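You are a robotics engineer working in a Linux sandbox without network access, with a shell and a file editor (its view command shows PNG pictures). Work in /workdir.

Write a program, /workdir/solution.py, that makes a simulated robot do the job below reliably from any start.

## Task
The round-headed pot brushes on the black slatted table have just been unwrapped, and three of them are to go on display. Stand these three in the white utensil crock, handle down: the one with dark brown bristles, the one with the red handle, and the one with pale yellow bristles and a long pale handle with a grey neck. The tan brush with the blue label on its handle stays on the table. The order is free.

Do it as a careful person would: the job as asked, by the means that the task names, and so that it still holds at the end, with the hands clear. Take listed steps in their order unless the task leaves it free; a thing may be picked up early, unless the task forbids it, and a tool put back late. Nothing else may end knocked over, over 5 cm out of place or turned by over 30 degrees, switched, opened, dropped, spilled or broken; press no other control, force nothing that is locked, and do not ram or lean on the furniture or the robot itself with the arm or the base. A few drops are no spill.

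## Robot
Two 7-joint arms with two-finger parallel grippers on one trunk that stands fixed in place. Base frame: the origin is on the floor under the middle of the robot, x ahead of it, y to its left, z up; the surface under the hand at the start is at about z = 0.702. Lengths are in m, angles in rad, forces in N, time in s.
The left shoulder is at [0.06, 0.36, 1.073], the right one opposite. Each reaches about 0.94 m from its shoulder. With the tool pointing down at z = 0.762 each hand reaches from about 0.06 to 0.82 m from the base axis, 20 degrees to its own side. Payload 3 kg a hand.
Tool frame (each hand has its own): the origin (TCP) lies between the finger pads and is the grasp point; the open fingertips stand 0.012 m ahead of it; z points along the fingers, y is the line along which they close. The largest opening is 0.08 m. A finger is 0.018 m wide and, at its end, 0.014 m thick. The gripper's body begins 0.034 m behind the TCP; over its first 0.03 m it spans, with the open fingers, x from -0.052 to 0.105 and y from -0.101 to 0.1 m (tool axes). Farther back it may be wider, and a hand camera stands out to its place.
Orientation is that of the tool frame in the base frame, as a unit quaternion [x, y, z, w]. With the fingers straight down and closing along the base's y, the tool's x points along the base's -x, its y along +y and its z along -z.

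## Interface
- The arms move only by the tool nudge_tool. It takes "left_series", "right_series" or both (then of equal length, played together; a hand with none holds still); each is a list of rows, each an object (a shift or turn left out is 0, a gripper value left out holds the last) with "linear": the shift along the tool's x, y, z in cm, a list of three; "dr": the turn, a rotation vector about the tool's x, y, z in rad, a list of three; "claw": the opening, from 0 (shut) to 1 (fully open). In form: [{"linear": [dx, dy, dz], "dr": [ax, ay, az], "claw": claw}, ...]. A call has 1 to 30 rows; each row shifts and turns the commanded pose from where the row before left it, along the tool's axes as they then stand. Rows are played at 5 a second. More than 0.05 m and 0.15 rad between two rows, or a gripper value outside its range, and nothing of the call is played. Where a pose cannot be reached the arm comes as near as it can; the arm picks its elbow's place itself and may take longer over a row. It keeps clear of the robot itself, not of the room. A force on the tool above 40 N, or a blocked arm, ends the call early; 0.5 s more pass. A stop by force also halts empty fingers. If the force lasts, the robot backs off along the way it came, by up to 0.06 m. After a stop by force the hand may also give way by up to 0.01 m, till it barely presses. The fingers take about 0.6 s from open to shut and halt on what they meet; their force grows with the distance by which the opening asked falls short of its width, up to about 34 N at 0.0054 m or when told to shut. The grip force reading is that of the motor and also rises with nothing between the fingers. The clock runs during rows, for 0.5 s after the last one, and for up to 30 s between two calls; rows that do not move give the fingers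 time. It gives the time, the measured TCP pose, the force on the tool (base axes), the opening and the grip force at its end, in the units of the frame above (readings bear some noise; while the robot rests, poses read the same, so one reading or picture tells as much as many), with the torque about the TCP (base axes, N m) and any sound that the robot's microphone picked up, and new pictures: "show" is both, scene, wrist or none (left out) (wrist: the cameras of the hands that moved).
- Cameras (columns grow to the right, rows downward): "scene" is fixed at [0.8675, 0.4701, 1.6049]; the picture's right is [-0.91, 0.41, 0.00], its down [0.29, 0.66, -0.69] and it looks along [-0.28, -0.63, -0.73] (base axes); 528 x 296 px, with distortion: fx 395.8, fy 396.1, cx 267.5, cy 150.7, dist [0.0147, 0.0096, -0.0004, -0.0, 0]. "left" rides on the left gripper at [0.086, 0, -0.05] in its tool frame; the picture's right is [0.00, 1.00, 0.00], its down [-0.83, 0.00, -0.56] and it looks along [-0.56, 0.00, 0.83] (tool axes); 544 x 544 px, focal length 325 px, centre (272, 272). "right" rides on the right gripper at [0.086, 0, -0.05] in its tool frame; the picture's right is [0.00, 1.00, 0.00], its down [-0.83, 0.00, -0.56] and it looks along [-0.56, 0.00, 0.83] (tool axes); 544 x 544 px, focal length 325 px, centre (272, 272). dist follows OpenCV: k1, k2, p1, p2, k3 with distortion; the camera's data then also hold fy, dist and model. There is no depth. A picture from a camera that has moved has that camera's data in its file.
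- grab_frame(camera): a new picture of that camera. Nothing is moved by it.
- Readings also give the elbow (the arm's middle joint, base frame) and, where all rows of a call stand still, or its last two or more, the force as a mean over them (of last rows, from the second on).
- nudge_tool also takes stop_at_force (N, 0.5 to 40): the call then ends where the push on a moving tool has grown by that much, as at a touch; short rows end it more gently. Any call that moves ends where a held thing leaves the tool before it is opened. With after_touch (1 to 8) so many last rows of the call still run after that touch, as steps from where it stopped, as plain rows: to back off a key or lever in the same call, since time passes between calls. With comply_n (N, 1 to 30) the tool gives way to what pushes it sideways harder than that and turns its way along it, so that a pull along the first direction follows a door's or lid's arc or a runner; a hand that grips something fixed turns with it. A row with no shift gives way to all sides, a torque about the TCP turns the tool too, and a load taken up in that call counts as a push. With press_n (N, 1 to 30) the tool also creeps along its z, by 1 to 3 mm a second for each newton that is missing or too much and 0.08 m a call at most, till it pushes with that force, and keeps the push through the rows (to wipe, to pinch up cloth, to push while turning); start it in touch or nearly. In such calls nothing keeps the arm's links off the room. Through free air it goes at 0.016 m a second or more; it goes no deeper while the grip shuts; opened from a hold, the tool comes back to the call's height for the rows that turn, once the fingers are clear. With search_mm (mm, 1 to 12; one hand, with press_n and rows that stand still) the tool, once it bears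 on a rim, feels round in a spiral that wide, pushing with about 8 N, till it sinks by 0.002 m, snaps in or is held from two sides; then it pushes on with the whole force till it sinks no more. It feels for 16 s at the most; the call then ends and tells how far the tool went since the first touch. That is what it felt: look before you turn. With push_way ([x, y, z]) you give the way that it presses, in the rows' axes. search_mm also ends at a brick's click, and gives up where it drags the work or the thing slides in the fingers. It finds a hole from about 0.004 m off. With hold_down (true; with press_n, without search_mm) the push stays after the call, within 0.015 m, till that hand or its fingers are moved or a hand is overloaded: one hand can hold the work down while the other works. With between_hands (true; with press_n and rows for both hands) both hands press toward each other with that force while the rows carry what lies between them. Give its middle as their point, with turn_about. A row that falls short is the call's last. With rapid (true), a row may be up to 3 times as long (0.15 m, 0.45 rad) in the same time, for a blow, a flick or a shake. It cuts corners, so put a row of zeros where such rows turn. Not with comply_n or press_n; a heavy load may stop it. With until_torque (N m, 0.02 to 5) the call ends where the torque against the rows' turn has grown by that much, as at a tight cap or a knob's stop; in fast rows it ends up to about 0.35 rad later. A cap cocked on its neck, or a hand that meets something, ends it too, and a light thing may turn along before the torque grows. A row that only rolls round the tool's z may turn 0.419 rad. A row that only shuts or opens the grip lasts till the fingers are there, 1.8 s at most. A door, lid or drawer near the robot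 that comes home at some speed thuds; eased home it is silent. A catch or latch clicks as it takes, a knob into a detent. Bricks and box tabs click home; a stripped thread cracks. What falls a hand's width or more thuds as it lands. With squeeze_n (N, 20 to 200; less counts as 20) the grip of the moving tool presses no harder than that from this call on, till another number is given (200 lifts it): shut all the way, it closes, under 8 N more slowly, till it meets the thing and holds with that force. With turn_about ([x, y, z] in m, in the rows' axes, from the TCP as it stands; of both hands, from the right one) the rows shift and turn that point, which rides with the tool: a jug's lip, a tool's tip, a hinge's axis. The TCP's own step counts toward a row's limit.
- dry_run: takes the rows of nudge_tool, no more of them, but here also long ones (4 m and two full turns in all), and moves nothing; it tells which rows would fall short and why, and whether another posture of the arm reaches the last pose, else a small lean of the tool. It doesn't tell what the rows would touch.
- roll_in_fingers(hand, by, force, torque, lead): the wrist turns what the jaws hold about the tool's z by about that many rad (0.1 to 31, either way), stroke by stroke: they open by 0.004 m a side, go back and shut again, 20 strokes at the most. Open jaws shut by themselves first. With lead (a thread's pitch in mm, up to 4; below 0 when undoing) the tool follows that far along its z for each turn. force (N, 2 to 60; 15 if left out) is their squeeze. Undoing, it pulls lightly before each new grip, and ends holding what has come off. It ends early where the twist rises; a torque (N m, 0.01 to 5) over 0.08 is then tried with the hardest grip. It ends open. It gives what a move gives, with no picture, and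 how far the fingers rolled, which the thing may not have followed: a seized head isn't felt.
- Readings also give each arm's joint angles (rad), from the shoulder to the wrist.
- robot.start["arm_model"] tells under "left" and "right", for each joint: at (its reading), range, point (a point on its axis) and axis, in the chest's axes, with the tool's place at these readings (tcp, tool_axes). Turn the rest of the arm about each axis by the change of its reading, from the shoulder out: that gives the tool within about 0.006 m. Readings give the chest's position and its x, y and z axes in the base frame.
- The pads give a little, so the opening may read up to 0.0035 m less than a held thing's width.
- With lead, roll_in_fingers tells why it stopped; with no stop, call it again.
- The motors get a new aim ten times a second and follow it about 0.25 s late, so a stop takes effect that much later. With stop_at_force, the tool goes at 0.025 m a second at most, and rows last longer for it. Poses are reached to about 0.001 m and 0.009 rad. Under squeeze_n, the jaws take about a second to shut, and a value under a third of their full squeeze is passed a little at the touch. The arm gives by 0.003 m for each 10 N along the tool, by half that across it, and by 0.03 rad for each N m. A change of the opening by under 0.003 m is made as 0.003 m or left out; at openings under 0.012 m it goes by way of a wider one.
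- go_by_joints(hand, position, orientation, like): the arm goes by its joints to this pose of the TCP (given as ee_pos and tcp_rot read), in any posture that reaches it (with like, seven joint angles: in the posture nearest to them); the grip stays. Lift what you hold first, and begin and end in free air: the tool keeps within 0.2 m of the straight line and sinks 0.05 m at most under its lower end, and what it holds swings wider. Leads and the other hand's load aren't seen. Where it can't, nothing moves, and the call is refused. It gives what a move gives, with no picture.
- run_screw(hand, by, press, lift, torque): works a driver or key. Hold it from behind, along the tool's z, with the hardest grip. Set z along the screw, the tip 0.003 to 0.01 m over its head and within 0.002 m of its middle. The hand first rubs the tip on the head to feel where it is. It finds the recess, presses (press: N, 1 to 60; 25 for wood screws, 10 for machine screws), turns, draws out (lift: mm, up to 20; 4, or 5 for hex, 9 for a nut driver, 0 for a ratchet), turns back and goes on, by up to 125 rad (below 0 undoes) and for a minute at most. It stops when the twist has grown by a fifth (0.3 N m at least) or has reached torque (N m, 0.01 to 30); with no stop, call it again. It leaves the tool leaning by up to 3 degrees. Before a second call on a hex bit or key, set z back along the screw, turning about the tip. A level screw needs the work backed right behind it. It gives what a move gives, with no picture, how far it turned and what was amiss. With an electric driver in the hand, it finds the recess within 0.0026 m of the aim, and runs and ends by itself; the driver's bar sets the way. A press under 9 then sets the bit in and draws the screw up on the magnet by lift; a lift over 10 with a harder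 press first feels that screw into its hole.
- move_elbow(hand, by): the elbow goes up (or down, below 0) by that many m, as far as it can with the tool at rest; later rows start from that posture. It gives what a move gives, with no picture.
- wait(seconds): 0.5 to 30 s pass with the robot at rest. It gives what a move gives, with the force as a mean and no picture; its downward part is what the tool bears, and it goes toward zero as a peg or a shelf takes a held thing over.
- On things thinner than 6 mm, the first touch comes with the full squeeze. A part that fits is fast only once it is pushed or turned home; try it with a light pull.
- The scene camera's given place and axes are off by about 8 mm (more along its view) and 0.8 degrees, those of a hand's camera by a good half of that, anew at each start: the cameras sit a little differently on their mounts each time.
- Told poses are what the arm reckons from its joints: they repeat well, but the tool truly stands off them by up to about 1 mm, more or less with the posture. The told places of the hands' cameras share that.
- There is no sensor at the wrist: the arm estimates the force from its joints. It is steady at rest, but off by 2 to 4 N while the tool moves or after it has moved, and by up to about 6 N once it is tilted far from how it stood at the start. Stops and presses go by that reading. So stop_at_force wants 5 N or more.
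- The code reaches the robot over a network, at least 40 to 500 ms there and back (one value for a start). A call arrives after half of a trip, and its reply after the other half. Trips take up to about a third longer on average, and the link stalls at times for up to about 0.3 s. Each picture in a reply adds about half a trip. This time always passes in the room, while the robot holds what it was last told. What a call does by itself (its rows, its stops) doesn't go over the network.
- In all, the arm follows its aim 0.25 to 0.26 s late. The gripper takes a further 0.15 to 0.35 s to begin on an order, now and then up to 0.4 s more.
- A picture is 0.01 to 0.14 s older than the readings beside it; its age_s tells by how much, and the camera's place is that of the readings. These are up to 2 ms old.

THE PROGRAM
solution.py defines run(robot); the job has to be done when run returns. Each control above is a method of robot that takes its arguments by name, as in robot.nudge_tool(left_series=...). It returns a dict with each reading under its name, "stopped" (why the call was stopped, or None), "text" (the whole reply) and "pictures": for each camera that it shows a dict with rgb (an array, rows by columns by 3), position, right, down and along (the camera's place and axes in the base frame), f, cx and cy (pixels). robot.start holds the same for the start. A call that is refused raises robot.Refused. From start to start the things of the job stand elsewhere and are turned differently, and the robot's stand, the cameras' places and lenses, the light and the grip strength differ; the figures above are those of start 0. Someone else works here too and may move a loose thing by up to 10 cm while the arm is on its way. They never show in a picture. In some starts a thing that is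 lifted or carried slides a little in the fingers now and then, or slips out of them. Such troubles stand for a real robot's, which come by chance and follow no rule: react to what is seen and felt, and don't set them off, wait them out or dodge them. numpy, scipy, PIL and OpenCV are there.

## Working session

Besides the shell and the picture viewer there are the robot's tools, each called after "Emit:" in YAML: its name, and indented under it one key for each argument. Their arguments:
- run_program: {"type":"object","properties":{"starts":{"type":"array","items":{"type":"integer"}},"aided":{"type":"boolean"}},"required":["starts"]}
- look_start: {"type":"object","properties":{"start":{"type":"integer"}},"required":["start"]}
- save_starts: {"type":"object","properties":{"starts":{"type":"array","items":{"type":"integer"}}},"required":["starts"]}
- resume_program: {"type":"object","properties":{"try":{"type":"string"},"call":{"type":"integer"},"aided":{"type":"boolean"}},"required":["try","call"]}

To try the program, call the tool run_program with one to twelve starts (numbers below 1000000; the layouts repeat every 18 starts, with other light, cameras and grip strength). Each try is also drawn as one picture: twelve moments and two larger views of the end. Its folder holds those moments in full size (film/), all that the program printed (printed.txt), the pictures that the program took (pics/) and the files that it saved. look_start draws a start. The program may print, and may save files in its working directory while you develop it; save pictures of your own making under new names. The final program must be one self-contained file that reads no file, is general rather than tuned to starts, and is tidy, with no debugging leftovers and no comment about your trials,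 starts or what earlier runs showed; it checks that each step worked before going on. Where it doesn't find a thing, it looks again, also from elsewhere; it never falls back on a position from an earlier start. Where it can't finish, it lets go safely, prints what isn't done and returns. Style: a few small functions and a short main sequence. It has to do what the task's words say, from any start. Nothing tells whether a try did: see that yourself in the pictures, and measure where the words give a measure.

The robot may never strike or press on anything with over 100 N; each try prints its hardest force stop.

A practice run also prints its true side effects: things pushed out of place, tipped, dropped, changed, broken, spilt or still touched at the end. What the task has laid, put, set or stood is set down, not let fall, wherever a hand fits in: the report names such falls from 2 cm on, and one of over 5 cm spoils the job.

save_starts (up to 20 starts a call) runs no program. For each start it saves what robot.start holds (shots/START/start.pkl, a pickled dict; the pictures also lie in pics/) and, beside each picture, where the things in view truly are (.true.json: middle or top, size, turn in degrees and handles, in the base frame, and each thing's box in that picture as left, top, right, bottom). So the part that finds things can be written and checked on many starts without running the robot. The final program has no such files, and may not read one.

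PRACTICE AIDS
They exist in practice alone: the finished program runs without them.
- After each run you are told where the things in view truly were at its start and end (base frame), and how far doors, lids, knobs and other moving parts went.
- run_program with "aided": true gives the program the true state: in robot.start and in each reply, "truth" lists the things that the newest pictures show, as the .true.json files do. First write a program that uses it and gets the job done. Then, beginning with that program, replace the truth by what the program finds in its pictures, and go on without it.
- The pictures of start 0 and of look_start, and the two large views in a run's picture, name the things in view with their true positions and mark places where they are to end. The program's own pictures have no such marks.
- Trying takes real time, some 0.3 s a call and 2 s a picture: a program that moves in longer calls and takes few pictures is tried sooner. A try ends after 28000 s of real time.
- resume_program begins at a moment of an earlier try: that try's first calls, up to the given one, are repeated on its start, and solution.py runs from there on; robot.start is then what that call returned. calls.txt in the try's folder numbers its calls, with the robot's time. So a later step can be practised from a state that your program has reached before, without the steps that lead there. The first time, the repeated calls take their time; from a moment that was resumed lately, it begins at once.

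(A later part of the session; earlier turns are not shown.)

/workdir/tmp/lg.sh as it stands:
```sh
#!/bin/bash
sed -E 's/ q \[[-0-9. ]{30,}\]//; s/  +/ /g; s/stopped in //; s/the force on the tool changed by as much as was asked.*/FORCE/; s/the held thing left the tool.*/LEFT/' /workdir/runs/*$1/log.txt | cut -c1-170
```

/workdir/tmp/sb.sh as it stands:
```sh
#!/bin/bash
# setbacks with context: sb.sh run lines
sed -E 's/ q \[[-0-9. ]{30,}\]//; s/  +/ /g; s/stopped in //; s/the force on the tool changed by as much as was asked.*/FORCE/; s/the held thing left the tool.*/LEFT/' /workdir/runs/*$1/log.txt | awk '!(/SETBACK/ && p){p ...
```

Emit:
run_program:
  starts: [720,721,722,724,725,726,727,728,730,731,735,736]
  aided: true

```text
start 720: the program ran to its end; ended at 349 s after 173 calls; force stops 0; side effects: brush coir on the floor; picture: runs/016_start720/film.png
truly, at the start (base frame, m): coir pot brush middle [0.827, -0.029, 0.746], turned 16.0 degrees; utensil crock middle [0.476, -0.051, 0.782], turned -22.0 degrees; nylon pot brush middle [0.798, -0.102, 0.739], turned 4.0 degrees; red-handled pot brush middle [0.806, -0.049, 0.716], turned 21.0 degrees; sauce ladle sleeve middle [0.649, -0.335, 0.709]
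truly, at the end (base frame, m): coir pot brush middle [0.449, 0.296, 0.016], turned 62.0 degrees; utensil crock middle [0.476, -0.051, 0.782], turned -22.0 degrees; nylon pot brush middle [0.47, -0.029, 0.824], turned 101.0 degrees; red-handled pot brush middle [0.449, -0.079, 0.826], turned -128.0 degrees
INJECT {'drop': (0, 'dark brown'), 'belief': (1, 'dark brown')}
Setback with the dark brown brush: it is no longer where it was.
Setback with the dark brown brush: it slipped out of the fingers.
The dark brown brush was not found on the table.
The dark brown brush was not found on the table.
Not done: no dark brown brush stands in the crock.

start 721: the program ran to its end; ended at 341 s after 135 calls; force stops 0; side effects: brush red was dropped, not set down; picture: runs/016_start721/film.png
truly, at the start (base frame, m): coir pot brush middle [0.827, 0.021, 0.746], turned 16.0 degrees; utensil crock middle [0.38, -0.284, 0.782], turned 86.0 degrees; nylon pot brush middle [0.798, -0.052, 0.739], turned 4.0 degrees; red-handled pot brush middle [0.806, 0.001, 0.716], turned 21.0 degrees; sauce ladle sleeve middle [0.649, -0.285, 0.709]
truly, at the end (base frame, m): coir pot brush middle [0.396, -0.282, 0.799], turned 38.0 degrees; utensil crock middle [0.38, -0.284, 0.782], turned 86.0 degrees; nylon pot brush middle [0.35, -0.294, 0.829], turned -118.0 degrees; red-handled pot brush middle [0.374, -0.308, 0.822], turned -53.0 degrees
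INJECT {'drop': (3, 'red-handled'), 'belief': (1, 'dark brown')}
Setback with the dark brown brush: it is no longer where it was.
Setback with the red-handled brush: it slipped out of the fingers.
All three brushes stand in the crock.

start 722: the program ran to its end; ended at 322 s after 158 calls; force stops 0; side effects: none; picture: runs/016_start722/film.png
truly, at the start (base frame, m): coir pot brush middle [0.679, 0.127, 0.746], turned 106.0 degrees; utensil crock middle [0.693, -0.19, 0.782], turned -43.0 degrees; nylon pot brush middle [0.752, 0.098, 0.739], turned 94.0 degrees; red-handled pot brush middle [0.699, 0.106, 0.716], turned 111.0 degrees
truly, at the end (base frame, m): coir pot brush middle [0.697, -0.175, 0.799], turned 74.0 degrees; utensil crock middle [0.693, -0.19, 0.782], turned -43.0 degrees; nylon pot brush middle [0.708, -0.231, 0.842], turned -66.0 degrees; red-handled pot brush middle [0.653, -0.196, 0.827], turned 179.0 degrees
INJECT {'drop': (2, 'dark brown'), 'belief': (0, 'red-handled')}
Setback with the dark brown brush: it slipped out of the fingers.
All three brushes stand in the crock.

start 724: the program ran to its end; ended at 468 s after 187 calls; force stops 0; side effects: none; picture: runs/016_start724/film.png
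truly, at the start (base frame, m): coir pot brush middle [0.827, 0.021, 0.746], turned 16.0 degrees; utensil crock middle [0.541, -0.09, 0.782], turned -141.0 degrees; nylon pot brush middle [0.798, -0.052, 0.739], turned 4.0 degrees; red-handled pot brush middle [0.806, 0.001, 0.716], turned 21.0 degrees; sauce ladle sleeve middle [0.649, -0.285, 0.709]; flat brush sleeve middle [0.728, -0.35, 0.71]; laundry brush middle [0.825, -0.289, 0.738], turned 5.0 degrees; laundry brush sleeve middle [0.822, -0.289, 0.718]; laundry brush middle [0.827, -0.288, 0.714], turned 2.0 degrees
truly, at the end (base frame, m): coir pot brush middle [0.532, -0.102, 0.795], turned -32.0 degrees; utensil crock middle [0.547, -0.086, 0.782], turned -132.0 degrees; nylon pot brush middle [0.547, -0.063, 0.825], turned 89.0 degrees; red-handled pot brush middle [0.586, -0.078, 0.827], turned 9.0 degrees
INJECT {'drop': (3, 'dark brown'), 'belief': (0, 'red-handled')}
Setback with the dark brown brush: it slipped out of the fingers.
Setback with the red-handled brush: the hand was held up.
Setback with the red-handled brush: the hand was held up.
Setback with the red-handled brush: the hand was held up.
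Setback with the red-handled brush: the hand was held up.
All three brushes stand in the crock.

start 725: the program ran to its end; ended at 325 s after 149 calls; force stops 0; side effects: none; picture: runs/016_start725/film.png
truly, at the start (base frame, m): coir pot brush middle [0.641, 0.6, 0.746], turned 61.0 degrees; utensil crock middle [0.532, 0.028, 0.782], turned 66.0 degrees; nylon pot brush middle [0.672, 0.528, 0.739], turned 49.0 degrees; red-handled pot brush middle [0.64, 0.57, 0.716], turned 66.0 degrees
truly, at the end (base frame, m): coir pot brush middle [0.525, 0.048, 0.8], turned 90.0 degrees; utensil crock middle [0.532, 0.028, 0.782], turned 66.0 degrees; nylon pot brush middle [0.52, -0.012, 0.842], turned -118.0 degrees; red-handled pot brush middle [0.492, 0.019, 0.828], turned -165.0 degrees
INJECT {'drop': (1, 'pale yellow'), 'belief': (0, 'pale yellow')}
Setback with the pale yellow brush: it slipped out of the fingers.
All three brushes stand in the crock.

start 726: the program ran to its end; ended at 400 s after 173 calls; force stops 0; side effects: none; picture: runs/016_start726/film.png
truly, at the start (base frame, m): coir pot brush middle [0.777, 0.021, 0.746], turned 16.0 degrees; utensil crock middle [0.343, -0.08, 0.782], turned 113.0 degrees; nylon pot brush middle [0.748, -0.052, 0.739], turned 4.0 degrees; red-handled pot brush middle [0.756, 0.001, 0.716], turned 21.0 degrees; sauce ladle sleeve middle [0.599, -0.285, 0.709]; laundry brush middle [0.775, -0.289, 0.738], turned 5.0 degrees; flat brush sleeve middle [0.678, -0.35, 0.71]
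truly, at the end (base frame, m): coir pot brush middle [0.344, -0.075, 0.8], turned 132.0 degrees; utensil crock middle [0.343, -0.08, 0.782], turned 113.0 degrees; nylon pot brush middle [0.359, -0.12, 0.842], turned -69.0 degrees; red-handled pot brush middle [0.306, -0.089, 0.826], turned -163.0 degrees
INJECT {'drop': (2, 'pale yellow'), 'belief': (1, 'dark brown')}
Setback with the dark brown brush: it is no longer where it was.
Setback with the pale yellow brush: it slipped out of the fingers.
All three brushes stand in the crock.

start 727: the program ran to its end; ended at 341 s after 160 calls; force stops 0; side effects: none; picture: runs/016_start727/film.png
truly, at the start (base frame, m): coir pot brush middle [0.777, 0.071, 0.746], turned 16.0 degrees; utensil crock middle [0.367, -0.292, 0.782], turned -174.0 degrees; nylon pot brush middle [0.748, -0.002, 0.739], turned 4.0 degrees; red-handled pot brush middle [0.756, 0.051, 0.716], turned 21.0 degrees
truly, at the end (base frame, m): coir pot brush middle [0.365, -0.273, 0.799], turned 70.0 degrees; utensil crock middle [0.366, -0.289, 0.782], turned -174.0 degrees; nylon pot brush middle [0.395, -0.32, 0.842], turned -47.0 degrees; red-handled pot brush middle [0.337, -0.316, 0.827], turned -138.0 degrees
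INJECT {'drop': (1, 'dark brown'), 'belief': (1, 'pale yellow')}
Setback with the dark brown brush: it slipped out of the fingers.
Setback with the pale yellow brush: it is no longer where it was.
All three brushes stand in the crock.

start 728: the program ran to its end; ended at 337 s after 159 calls; force stops 0; side effects: none; picture: runs/016_start728/film.png
truly, at the start (base frame, m): coir pot brush middle [0.827, -0.029, 0.746], turned 16.0 degrees; utensil crock middle [0.393, -0.106, 0.782], turned -173.0 degrees; nylon pot brush middle [0.798, -0.102, 0.739], turned 4.0 degrees; red-handled pot brush middle [0.806, -0.049, 0.716], turned 21.0 degrees; sauce ladle sleeve middle [0.649, -0.335, 0.709]; flat brush sleeve middle [0.728, -0.4, 0.71]; laundry brush middle [0.825, -0.339, 0.738], turned 5.0 degrees; laundry brush sleeve middle [0.822, -0.339, 0.718]; laundry brush middle [0.827, -0.338, 0.714], turned 2.0 degrees
truly, at the end (base frame, m): coir pot brush middle [0.387, -0.122, 0.799], turned -102.0 degrees; utensil crock middle [0.393, -0.106, 0.782], turned -173.0 degrees; nylon pot brush middle [0.43, -0.083, 0.842], turned 30.0 degrees; red-handled pot brush middle [0.367, -0.078, 0.826], turned 143.0 degrees
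INJECT {'drop': (1, 'red-handled'), 'belief': (1, 'dark brown')}
Setback with the dark brown brush: it is no longer where it was.
Setback with the red-handled brush: it slipped out of the fingers.
All three brushes stand in the crock.

start 730: the program ran to its end; ended at 422 s after 171 calls; force stops 0; side effects: none; picture: runs/016_start730/film.png
truly, at the start (base frame, m): coir pot brush middle [0.777, 0.071, 0.746], turned 16.0 degrees; utensil crock middle [0.316, -0.114, 0.782], turned 147.0 degrees; nylon pot brush middle [0.748, -0.002, 0.739], turned 4.0 degrees; red-handled pot brush middle [0.756, 0.051, 0.716], turned 21.0 degrees; sauce ladle sleeve middle [0.599, -0.235, 0.709]; flat brush sleeve middle [0.678, -0.3, 0.71]; laundry brush middle [0.775, -0.239, 0.738], turned 5.0 degrees; laundry brush sleeve middle [0.772, -0.239, 0.718]
truly, at the end (base frame, m): coir pot brush middle [0.317, -0.131, 0.799], turned -77.0 degrees; utensil crock middle [0.316, -0.114, 0.782], turned 147.0 degrees; nylon pot brush middle [0.345, -0.082, 0.842], turned 42.0 degrees; red-handled pot brush middle [0.284, -0.089, 0.827], turned 129.0 degrees
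INJECT {'drop': (2, 'pale yellow'), 'belief': (1, 'red-handled')}
Setback with the pale yellow brush: it slipped out of the fingers.
Setback with the red-handled brush: it is no longer where it was.
All three brushes stand in the crock.

start 731: the program ran to its end; ended at 377 s after 160 calls; force stops 0; side effects: none; picture: runs/016_start731/film.png
truly, at the start (base frame, m): coir pot brush middle [0.827, 0.021, 0.746], turned 16.0 degrees; utensil crock middle [0.476, -0.028, 0.782], turned 168.0 degrees; nylon pot brush middle [0.798, -0.052, 0.739], turned 4.0 degrees; red-handled pot brush middle [0.806, 0.001, 0.716], turned 21.0 degrees; sauce ladle sleeve middle [0.649, -0.285, 0.709]; laundry brush middle [0.825, -0.289, 0.738], turned 5.0 degrees; laundry brush sleeve middle [0.822, -0.289, 0.718]; flat brush sleeve middle [0.728, -0.35, 0.71]
truly, at the end (base frame, m): coir pot brush middle [0.472, -0.045, 0.799], turned -105.0 degrees; utensil crock middle [0.476, -0.028, 0.782], turned 168.0 degrees; nylon pot brush middle [0.503, 0.005, 0.843], turned 55.0 degrees; red-handled pot brush middle [0.44, -0.014, 0.827], turned 165.0 degrees
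INJECT {'drop': (1, 'red-handled'), 'belief': (1, 'pale yellow')}
Setback with the pale yellow brush: it is no longer where it was.
Setback with the red-handled brush: it slipped out of the fingers.
All three brushes stand in the crock.

start 735: the program ran to its end; ended at 321 s after 145 calls; force stops 0; side effects: none; picture: runs/016_start735/film.png
truly, at the start (base frame, m): coir pot brush middle [0.777, 0.171, 0.746], turned 16.0 degrees; utensil crock middle [0.295, -0.169, 0.782], turned 126.0 degrees; nylon pot brush middle [0.748, 0.098, 0.739], turned 4.0 degrees; red-handled pot brush middle [0.756, 0.151, 0.716], turned 21.0 degrees
truly, at the end (base frame, m): coir pot brush middle [0.307, -0.163, 0.8], turned 26.0 degrees; utensil crock middle [0.295, -0.169, 0.782], turned 126.0 degrees; nylon pot brush middle [0.263, -0.141, 0.843], turned 140.0 degrees; red-handled pot brush middle [0.313, -0.202, 0.827], turned -51.0 degrees
INJECT {'drop': (0, 'red-handled'), 'belief': (0, 'dark brown')}
Setback with the red-handled brush: it slipped out of the fingers.
All three brushes stand in the crock.

start 736: the program ran to its end; ended at 295 s after 124 calls; force stops 0; side effects: none; picture: runs/016_start736/film.png
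truly, at the start (base frame, m): coir pot brush middle [0.827, 0.021, 0.746], turned 16.0 degrees; utensil crock middle [0.409, -0.142, 0.782], turned -65.0 degrees; nylon pot brush middle [0.798, -0.052, 0.739], turned 4.0 degrees; red-handled pot brush middle [0.806, 0.001, 0.716], turned 21.0 degrees
truly, at the end (base frame, m): coir pot brush middle [0.404, -0.158, 0.796], turned 22.0 degrees; utensil crock middle [0.409, -0.142, 0.782], turned -65.0 degrees; nylon pot brush middle [0.428, -0.116, 0.832], turned 51.0 degrees; red-handled pot brush middle [0.374, -0.125, 0.827], turned 149.0 degrees
INJECT {'drop': (3, 'pale yellow'), 'belief': (0, 'red-handled')}
Setback with the pale yellow brush: it slipped out of the fingers.
All three brushes stand in the crock.
```

```bash
cd /workdir && tmp/sb.sh 016_start724 5 | tail -42; tmp/lg.sh 016_start724 | grep "standing"
```

```text
 plan right [-0.001 0.007 -0.016] z [-0.173 0.981 -0.086] x [-0.015 0.084 0.996] {'right': 0.66}
32 go_by r t66 [ 0.535 -0.065 1.056] w 0.0328 F [-1.0, -1.7, 0.7] dlike 0.01 
** DROP 3
33 nudge r t69 [ 0.534 -0.066 1.056] w 0.0556 F [-0.9, -1.6, 1.1] 
34 nudge r t71 [ 0.534 -0.066 1.056] w 0.0 F [-1.0, -1.6, 1.1] 
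!! SETBACK in lower_into_crock it slipped out of the fingers
--
87 pic 23 left
 fit red-handled q [0.75 0.7 0.8 0.73] [0.874 0.029 0.721] [0.933 0.36 0.005] [-0.032 0.067 0.997] ERR [-5 -1 5]
 plan left [ 0.765 -0.013 0.723] z [ 0.133 -0.135 -0.982] x [-0.926 -0.37 -0.074] {'left': 1.3}
88 go_by l t189 [0.722 0.031 1.041] w 0.0356 F [0.7, 1.4, 1.2] dlike 0.02 
89 nudge l t200 [ 0.761 -0.005 0.818] w 0.0356 F [1.2, 1.2, 0.7] STOP row 7 (left hand): the arm was blocked (forearm on something outside); the comm 
!! SETBACK in pick_up the hand was held up
--
103 pic 27 left
 fit red-handled q [0.78 0.75 0.81 0.76] [0.875 0.03 0.72 ] [0.931 0.365 0.009] [-0.034 0.06 0.998] ERR [-3 0 3]
 plan left [ 0.771 -0.01 0.721] z [ 0.137 -0.133 -0.982] x [-0.924 -0.375 -0.078] {'left': 1.45}
104 go_by l t233 [0.727 0.033 1.041] w 0.0356 F [0.8, 1.0, 0.0] dlike 0.03 
105 nudge l t244 [ 0.766 -0.003 0.816] w 0.0356 F [1.1, 2.2, -0.3] STOP row 7 (left hand): the arm was blocked (forearm on something outside); the comm 
!! SETBACK in pick_up the hand was held up
--
119 pic 31 left
 fit red-handled q [0.79 0.78 0.74 0.78] [0.872 0.03 0.722] [ 0.935 0.355 -0.004] [-0.024 0.075 0.997] ERR [-6 1 7]
 plan left [ 0.768 -0.01 0.725] z [ 0.123 -0.139 -0.983] x [-0.928 -0.366 -0.065] {'left': 1.25}
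120 go_by l t279 [0.729 0.035 1.042] w 0.0356 F [0.3, 2.7, 0.3] dlike 0.03 
121 nudge l t291 [ 0.766 -0.002 0.782] w 0.0356 F [2.0, 2.0, 1.2] 
!! SETBACK in pick_up the hand was held up
--
135 pic 35 left
 fit red-handled q [0.77 0.79 0.73 0.78] [0.873 0.03 0.722] [ 0.936 0.353 -0.006] [-0.004 0.028 1. ] ERR [-6 1 7]
 plan left [ 0.768 -0.009 0.725] z [ 0.155 -0.034 -0.987] x [-0.923 -0.362 -0.133] {'left': 1.09}
136 go_by l t326 [0.72 0. 1.038] w 0.0356 F [1.9, 2.6, 1.6] dlike 0.01 
137 nudge l t338 [ 0.765 -0.01 0.788] w 0.0356 F [0.1, 1.9, 1.1] 
!! SETBACK in pick_up the hand was held up
--
173 go_by r t428 [ 0.522 -0.289 1.237] w 0.0328 F [-0.2, 0.3, 1.5] dlike 0.01 
174 pic 44 right
 crock q 0.73 [ 0.544 -0.081 0.862] ERR [-3. 5.]
 standing pale yellow q 0.69 [ 0.538 -0.027 0.931] [0.013 0.173 0.985] [-0.644 0.755 -0.124] ERR [16 3 18]
 standing dark brown q 0.77 [ 0.547 -0.098 0.84 ] [ 0.007 -0.044 0.999] [0.132 0.99 0.043] ERR [-2 13 6]
!! SETBACK in lower_into_crock the crock is no longer where it was
 standing dark brown q 0.86 [ 0.547 -0.117 0.833] [ 0.087 -0.474 0.876] [0.017 0.88 0.475] ERR [-8 3 3]
 standing pale yellow q 0.87 [ 0.561 -0.027 0.931] [0.058 0.277 0.959] [ 0.185 0.941 -0.283] ERR [-1 -1 -2]
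 standing dark brown q 0.98 [ 0.543 -0.116 0.845] [ 0.023 -0.068 0.997] [0.05 0.997 0.067] ERR [ 1 3 -9]
 standing pale yellow q 0.88 [ 0.568 -0.026 0.926] [0.149 0.351 0.925] [ 0.19 0.907 -0.375] ERR [-7 -3 -7]
 standing dark brown q 0.98 [ 0.544 -0.115 0.846] [ 0.033 -0.085 0.996] [0.009 0.996 0.084] ERR [ 1 3 -8]
 standing pale yellow q 0.86 [ 0.572 -0.03 0.926] [0.146 0.287 0.947] [ 0.279 0.906 -0.318] ERR [-7 -1 -3]
 standing dark brown q 0.98 [ 0.544 -0.116 0.845] [ 0.019 -0.07 0.997] [0.032 0.997 0.069] ERR [ 0 4 -9]
 standing pale yellow q 0.9 [ 0.555 -0.028 0.925] [0.01 0.239 0.971] [ 0.512 0.833 -0.21 ] ERR [12 -6 15]
 standing dark brown q 0.98 [ 0.538 -0.113 0.842] [-0.003 -0.019 1. ] [0.06 0.998 0.019] ERR [ 1 12 -10]
 standing pale yellow q 0.91 [ 0.561 -0.022 0.907] [0.124 0.49 0.863] [ 0.118 0.856 -0.503] ERR [ 1 -1 -1]
 standing dark brown q 0.97 [ 0.541 -0.113 0.841] [-0.003 -0.032 0.999] [0.111 0.993 0.032] ERR [-1 14 -7]
 standing pale yellow q 0.69 [ 0.538 -0.027 0.931] [0.013 0.173 0.985] [-0.644 0.755 -0.124] ERR [16 3 18]
 standing dark brown q 0.77 [ 0.547 -0.098 0.84 ] [ 0.007 -0.044 0.999] [0.132 0.99 0.043] ERR [-2 13 6]
 standing pale yellow q 0.87 [ 0.542 -0.015 0.912] [0.008 0.538 0.843] [-0.616 0.666 -0.419] ERR [ 4 -8 -2]
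 standing dark brown q 0.93 [ 0.542 -0.111 0.845] [-0.01 -0.02 1. ] [0.115 0.993 0.021] ERR [ 2 12 -7]
 standing red-handled q 0.99 [ 0.598 -0.076 0.901] [0.211 0.064 0.975] [ 0.971 0.097 -0.216] ERR [-2 2 -4]
```

View /workdir/runs/016_start724/film.png

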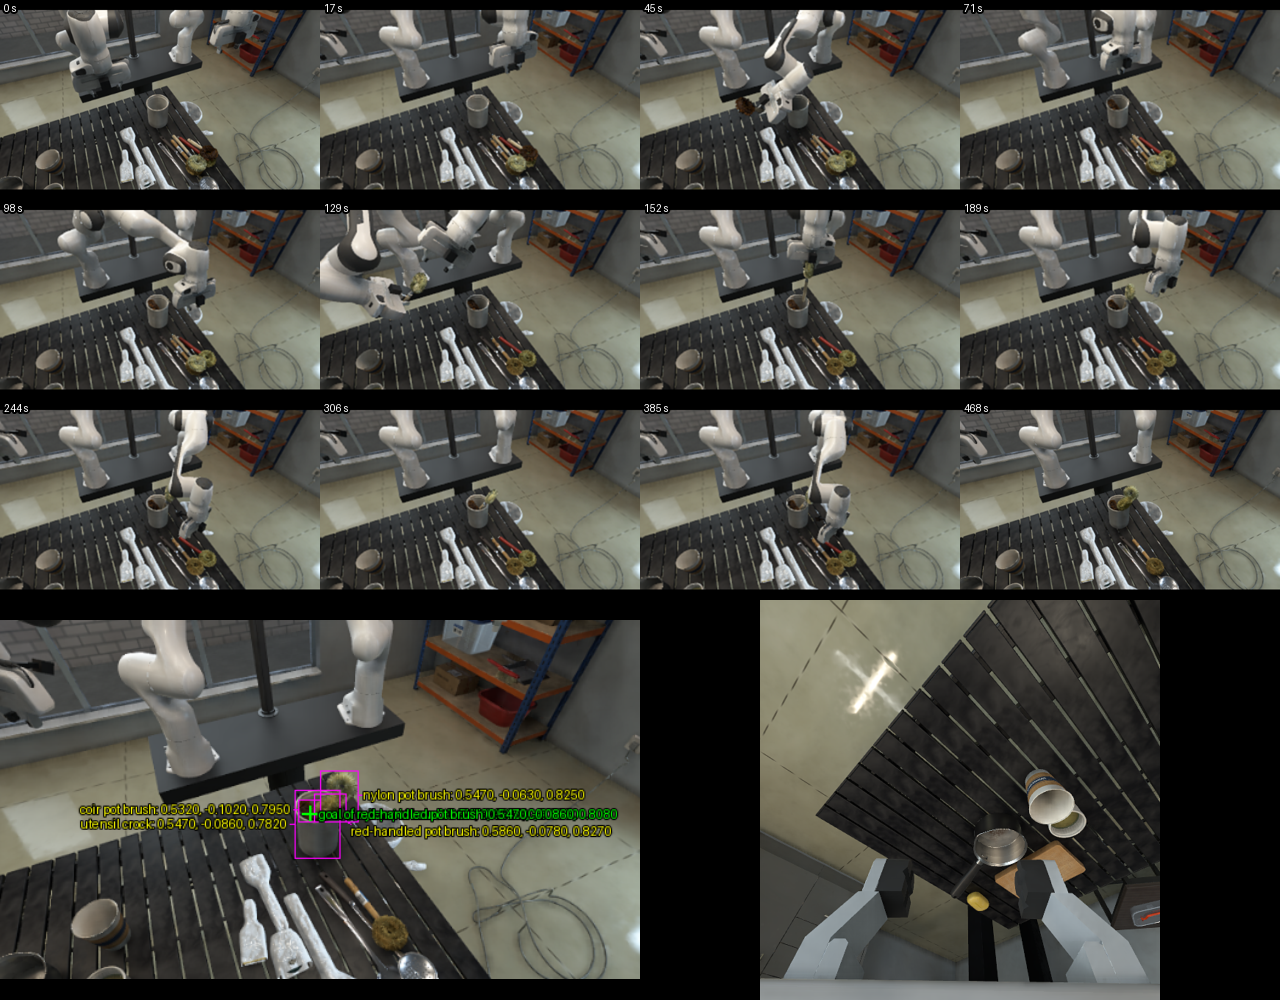

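```bash
cd /workdir && cat build.sh && ./build.sh final && wc -l solution.py && cat src/a_head.py src/b_see.py
```

```text
#!/bin/bash
cd /workdir; cat src/a_head.py src/b_see.py src/c_move.py src/d_job.py > solution.py
[ "$1" = final ] || cat src/z_dev.py $2 >> solution.py
python3 -m py_compile solution.py && wc -l solution.py
785 solution.py
785 solution.py
"""Stand three pot brushes, handle down, in the utensil crock.

One hand lifts a brush by its handle and offers the head to the other, which takes it by
its faces, lowers it into the crock until the handle touches the bottom, and lets go.
A pose is a pair (position, rotation matrix). A brush's pose has its origin in the middle
of the head, x from the handle to the head and z across the head's faces.
"""
from collections import namedtuple
from contextlib import suppress

import cv2
import numpy as np
from scipy.spatial.distance import cdist
from scipy.spatial.transform import Rotation

# neck, end, tip, grip: from the middle of the head to the handle's two ends, to the end of its
# hanging ring and to where it is picked up. radii: of the handle at its two ends.
# foot, mouth: how far off the crock's axis it is stood, at the bottom and at the rim.
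Brush = namedtuple("Brush", "name bristles handle neck end tip grip radii foot mouth")
# The brushes on top of the heap come first; the short one needs the crock's whole mouth.
BRUSHES = [Brush("dark brown", "brown", "wood", 0.043, 0.135, 0.135, 0.075, (0.009, 0.0103), -0.004, 0.009),
           Brush("pale yellow", "yellow", "wood", 0.067, 0.211, 0.229, 0.094, (0.008, 0.0092), 0.016, 0.033),
           Brush("red-handled", "olive", "red", 0.042, 0.175, 0.195, 0.105, (0.0075, 0.0105), 0.016, 0.033)]
HEAD_RING, HEAD_TUBE, HEAD_GRIP = 0.0245, 0.0187, 0.02
TABLE = 0.702
CROCK_RADIUS, CROCK_WALL, CROCK_FLOOR, CROCK_RIM = 0.0615, 0.008, TABLE + 0.009, TABLE + 0.16

SIDE = {"left": 1, "right": -1}
OTHER = {"left": "right", "right": "left"}
# The arm's links, and the tangents of the angles by which their joints' axes are set off from them.
UPPER_ARM, FOREARM, UPPER_SKEW, FORE_SKEW, WRIST_OFFSET, HAND_LENGTH = 0.3265, 0.3928, -0.2605, 0.2144, 0.088, 0.207
# The gripper as balls (x, y, z, radius) in the tool's frame.
FINGERS = np.array([[0, side * y, z, radius] for side in (-1, 1)
                    for y, z, radius in ((0.028, 0.002, 0.011), (0.032, -0.018, 0.014))])
PALM = np.array([[0, y, -0.064, 0.03] for y in np.linspace(-0.07, 0.07, 5)] +
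                [[0, -0.085, -0.049, 0.015], [0, 0.085, -0.049, 0.015], [-0.032, 0, -0.056, 0.022],
                 [0.045, 0, -0.062, 0.025], [0.085, 0, -0.057, 0.023], [0, 0, -0.13, 0.055], [0, 0, -0.2, 0.06]])

# Hue in degrees, saturation and brightness, each as a range, in logarithmic colour.
COLOURS = {"wood": ((35, 76), (0.07, 0.36), (4.0, 9.0)),
           "red": ((-20, 28), (0.35, 9.0), (2.8, 9.0)),
           "brown": ((30, 68), (0.27, 9.0), (0.0, 4.3)),
           "yellow": ((79, 120), (0.12, 0.50), (3.9, 9.0)),
           "olive": ((75, 105), (0.33, 9.0), (3.2, 9.0)),
           "white": ((-999, 999), (-9.0, 0.16), (4.15, 9.0)),
           "black": ((-999, 999), (-9.0, 0.2), (0.0, 4.1))}

X, Y, UP = np.eye(3)
RNG = np.random.default_rng(0)


class Setback(Exception):
    """A step did not work; the brush is to be looked for and tried again."""


# ---------------------------------------------------------------- geometry

def unit(v):
    return v / np.maximum(np.linalg.norm(v, axis=-1, keepdims=True), 1e-9)


def across(v, axis):
    """The direction of v's part at right angles to a unit axis."""
    return unit(v - np.sum(v * axis, axis=-1, keepdims=True) * axis)


def turn(vector):
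    return Rotation.from_rotvec(vector).as_matrix()


def frame(x, z):
    """The rotation with this x axis, and its z axis as near to z as may be."""
    x = unit(x)
    z = across(z, x)
    return np.stack([x, np.cross(z, x), z], axis=-1)


def level(angle):
    return np.stack([np.cos(angle), np.sin(angle), 0 * angle], axis=-1)


def circle(count):
    return level(np.arange(count) * 2 * np.pi / count)


def grid(*axes):
    return np.stack(np.meshgrid(*axes), axis=-1).reshape(-1, len(axes))


def compose(a, b):
    return a[0] + a[1] @ b[0], a[1] @ b[1]


def invert(a):
    return -a[1].T @ a[0], a[1].T


def shifted(pose, offset):
    """The pose moved along its own axes."""
    return pose[0] + pose[1] @ offset, pose[1]


def by_the_handle(brush, pose):
    return shifted(pose, -brush.grip * X)


def placed(balls, pose):
    """Balls (x, y, z, radius) moved to a pose, or to each of several poses."""
    centres = pose[0][..., None, :] + balls[:, :3] @ np.swapaxes(pose[1], -1, -2)
    return np.concatenate([centres, np.broadcast_to(balls[:, 3:], centres[..., :1].shape)], axis=-1)


def maximise(score, spread, rounds=14, count=500):
    """Cross-entropy search round zero; score(samples, gap) is judged ever more finely."""
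    mean, cover = np.zeros(len(spread)), np.diag(np.square(spread))
    for gap in np.geomspace(0.005, 0.001, rounds):
        samples = RNG.multivariate_normal(mean, cover, count)
        samples[0] = mean
        best = samples[np.argsort(-score(samples, gap))[:count // 16]]
        cover = 0.25 * cover + 0.75 * (best - mean).T @ (best - mean) / len(best)
        mean = best.mean(axis=0)
    return mean


def peaks(places, scores, count, apart):
    """The indices of the best scores whose places lie apart from each other."""
    found, scores = [], scores.copy()
    while len(found) < count and scores.max() > -np.inf:
        found.append(scores.argmax())
        scores[np.linalg.norm(places - places[found[-1]], axis=1) < apart] = -np.inf
    return found


# ---------------------------------------------------------------- seeing

def within(values, limits, soft):
    return np.clip(np.minimum(values - limits[0], limits[1] - values) / soft + 0.5, 0, 1)


def colour_maps(rgb):
    """For each named colour, how well each pixel has it; also the brightness, and any bristles or brushes."""
    log = np.log(cv2.GaussianBlur(rgb.astype(np.float32), (0, 0), 0.8) + 6)
    light = log.mean(axis=2)
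    tint = log[..., :2] - log[..., 1:]
    cast = np.median(tint[light <= np.percentile(light, 35)], axis=0)
    tint -= np.median(tint[np.linalg.norm(tint - cast, axis=2) < 0.16], axis=0) + np.float32([0, 0.01])
    hue, depth = np.degrees(np.arctan2(tint[..., 1], tint[..., 0])), np.linalg.norm(tint, axis=2)
    maps = {name: within(hue, hues, 16) * within(depth, depths, 0.09) * within(light, lights, 0.5)
            for name, (hues, depths, lights) in COLOURS.items()}
    rough = within(cv2.GaussianBlur(np.abs(light - cv2.GaussianBlur(light, (0, 0), 2)), (0, 0), 3), (0.018, 9), 0.012)
    bristles = rough * np.max([maps[brush.bristles] for brush in BRUSHES], axis=0)
    return dict(maps, light=light, bristles=bristles, brushes=np.max([bristles, maps["wood"], maps["red"]], axis=0))


class View:
    """A picture that can be read at points in space."""

    def __init__(self, picture, mount_error=np.zeros(3)):
        self.axes = np.column_stack([picture["right"], picture["down"], picture["along"]])
        self.eye = picture["position"] + self.axes @ mount_error
        self.focal = np.array([picture["f"], picture.get("fy", picture["f"])])
        self.centre = np.array([picture["cx"], picture["cy"]])
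        self.bulge = picture.get("dist", [0, 0])[:2]
        self.maps = colour_maps(picture["rgb"])

    def read(self, name, points):
        """The map's values at an array (n, m, 3) of points; 0 outside the picture."""
        local = (points - self.eye) @ self.axes
        flat = np.clip(local[..., :2] / np.maximum(local[..., 2:], 1e-4), -3, 3)
        r2 = np.sum(flat ** 2, axis=-1, keepdims=True)
        pixels = flat * (1 + self.bulge[0] * r2 + self.bulge[1] * r2 ** 2) * self.focal + self.centre
        return cv2.remap(self.maps[name], pixels.astype(np.float32), None, cv2.INTER_LINEAR)

    def step(self, name, points, outward):
        """By how much the map falls across an outline."""
        return self.read(name, points - outward) - self.read(name, points + outward)


def mount_error(picture, tool, opening):
    """Where a hand's camera truly sits, in its own axes, from the edges of the dark finger pads."""
    view = View(picture)
    edge = Y * opening / 2 + np.vstack([np.linspace([0.009, 0.0092, 0.009], [0.009, 0.0092, -0.005], 12),
                                        np.linspace([0.0085, 0.008, -0.0055], [-0.0085, 0.008, -0.0055], 12)])
    edges = np.vstack([edge, edge * [1, -1, 1]])
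    inward, on_top = -np.sign(edges[:, 1:2]) * tool[1][:, 1], edges[:, 0] == 0.009
    edges, error = tool[0] + edges @ tool[1].T, np.zeros(3)
    for reach, gap in ((0.018, 0.0009), (0.002, 0.0003)):
        errors = error + grid(*[np.linspace(-reach, reach, 31)] * 3)
        contrast = view.step("light", edges - errors[:, None], inward * gap)
        error = errors[np.where(on_top, 2.5 * np.tanh(contrast), np.tanh(np.abs(contrast) / 0.4)).sum(axis=1).argmax()]
    return view.axes.T @ error


def head_score(brush, view, places, turns, gap):
    """How well the picture shows this brush's head at each of these poses."""
    place, normal = places[:, None], turns[:, None, :, 2]
    ray = place - view.eye
    outward = across(circle(20) @ view.axes.T, unit(ray))
    extent = HEAD_TUBE + HEAD_RING * np.sqrt(np.abs(1 - np.sum(outward * normal, axis=-1, keepdims=True) ** 2))
    outward = unit(outward - extent * ray / np.sum(ray ** 2, axis=-1, keepdims=True))
    ring = place + HEAD_RING * across(outward, normal)
    outline = sum(view.step(brush.bristles, ring + HEAD_TUBE * outward, outward * width) for width in (2 * gap, 0.005))
    return 0.4 * outline.mean(axis=1) + 0.2 * view.read(brush.bristles, ring).mean(axis=1)


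def handle_score(brush, view, places, turns, gap):
    """How well the picture shows the handle's two sides and its end at each of these poses."""
    place, axis = places[:, None], turns[:, None, :, 0]
    middle = place - np.linspace(brush.neck + 0.004, brush.end - 0.004, 14)[:, None] * axis
    side, radii = unit(np.cross(axis, middle - view.eye)), np.linspace(*brush.radii, 14)[:, None]
    sides = sum(view.step(brush.handle, middle + way * radii, way * gap) for way in (side, -side))
    end = place - brush.end * axis
    ray = unit(end - view.eye)
    outward = across(-axis, ray)
    tip = view.step(brush.handle, end + radii[-1] * outward * np.abs(np.sum(ray * axis, -1, keepdims=True)),
                    outward * 1.5 * gap)
    return 0.425 * sides.mean(axis=1) + 0.15 * tip[:, 0]


def brush_score(brush, views, places, turns, gap):
    return sum(head_score(brush, view, places, turns, gap) + handle_score(brush, view, places, turns, gap)
               for view in views) / (2 * len(views))


def match(score, brush, views, pose):
    return score(brush, views, pose[0][None], pose[1][None], 0.003)[0]


def fit_brush(brush, views, pose, spread, pivot=0.0):
    """The pose near this one that best fits the views. It may shift along, and turn about, its own
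    axes by about `spread`; it turns about the point `pivot` down the handle."""
    def moved(changes):
        turns = pose[1] @ turn(changes[:, 3:])
        return pose[0] + (changes[:, :3] - pivot * X) @ pose[1].T + pivot * turns[:, :, 0], turns

    def score(changes, gap):
        return brush_score(brush, views, *moved(changes), gap) - 0.004 * np.sum((changes / spread) ** 2, axis=1)

    places, turns = moved(maximise(score, spread)[None])
    return places[0], turns[0]


def spot_brush(brush, view):
    """The likeliest pose of a brush lying on the table in one view, and how well it fits."""
    places = grid(np.arange(0.1, 1.15, 0.012), np.arange(-0.95, 0.95, 0.012), [TABLE + 0.035])
    heads = head_score(brush, view, places, np.eye(3)[None], 0.006)
    near = places[peaks(places, heads, 12, 0.02)]
    places = np.concatenate([near + (view.eye - near) * rise / (view.eye[2] - TABLE) for rise in (-0.017, 0, 0.02)])
    slopes = (places[:, 2] - TABLE - 0.011) / brush.end
    turns = frame((circle(120) + slopes[:, None, None] * UP).reshape(-1, 3), UP)
    places = np.repeat(places, 120, axis=0)
    scores = brush_score(brush, [view], places, turns, 0.006)
    poses = [fit_brush(brush, [view], (places[i], turns[i]), [0.006, 0.006, 0.004, 0.1, 0.03, 0.05], brush.end / 2)
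             for i in peaks(places - brush.end * turns[:, :, 0], scores, 3, 0.015)]
    return max(((match(brush_score, brush, [view], pose), pose) for pose in poses), key=lambda found: found[0])


def spot_standing(brush, view, crock):
    """The likeliest pose of a brush standing in the crock, and how well its head fits."""
    lean, way, roll = grid(np.linspace(0.03, 0.6, 10), np.arange(40) * np.pi / 20, np.arange(6) * np.pi / 6).T
    turns = frame(UP + lean[:, None] * level(way), level(roll))
    feet = crock + (CROCK_FLOOR - CROCK_RIM) * UP + np.minimum(0.045 - 0.15 * lean[:, None], 0.016) * level(way)
    places = feet + brush.tip * turns[:, :, 0]
    best = head_score(brush, view, places, turns, 0.004).argmax()
    pose = fit_brush(brush, [view], (places[best], turns[best]), [0.005, 0.005, 0.005, 0.2, 0.02, 0.02])
    return match(head_score, brush, view, pose), pose


def crock_score(view, places, gap):
    """How well the picture shows the white crock with the middle of its rim at each of these places."""
    place, radial = places[:, None], circle(36)
    rim = place + (CROCK_RADIUS - CROCK_WALL / 2) * radial
    white, shown = view.read("white", rim), np.maximum(1 - view.read("bristles", rim).mean(axis=1), 0.5)
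    outer, inner = (np.tanh((view.read("light", rim) - view.read("light", rim + way * radial)) / 0.3)
                    for way in (CROCK_WALL / 2 + gap, -CROCK_WALL / 2 - gap))
    middle = place - np.linspace(0, CROCK_RIM - TABLE, 6)[:, None] * UP
    side = unit(np.cross(UP, middle - view.eye))
    arc = unit(unit((place - view.eye) * [1, 1, 0]) + np.linspace(-1.5, 1.5, 7)[:, None] * side[:, :1])
    outline = np.hstack([view.step("white", centre + way * CROCK_RADIUS, way * 2 * gap)
                         for centre, way in ((middle, side), (middle, -side), (place, arc), (middle[:, -1:], -arc))])
    signs = 0.2 * (outer + inner) + 0.3 * np.minimum(outer, inner) + 0.3 * outline.mean(axis=1, keepdims=True)
    return (signs * white).mean(axis=1) / shown


def spot_crock(view, near=None):
    """The likeliest place of the crock's rim in one view, anywhere or near a place, and how well it fits."""
    places = grid(np.arange(0.1, 1.1, 0.008), np.arange(-0.9, 0.9, 0.008), [CROCK_RIM])
    if near is not None:
        places = places[np.linalg.norm(places - near, axis=1) < 0.13]
    places = places[peaks(places, crock_score(view, places, 0.006), 3, 0.02)]
    places += [maximise(lambda shifts, gap: crock_score(view, place + shifts, gap + 0.001), [0.006, 0.006, 0])
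               for place in places]
    scores = crock_score(view, places, 0.003)
    return scores.max(), places[scores.argmax()]
```

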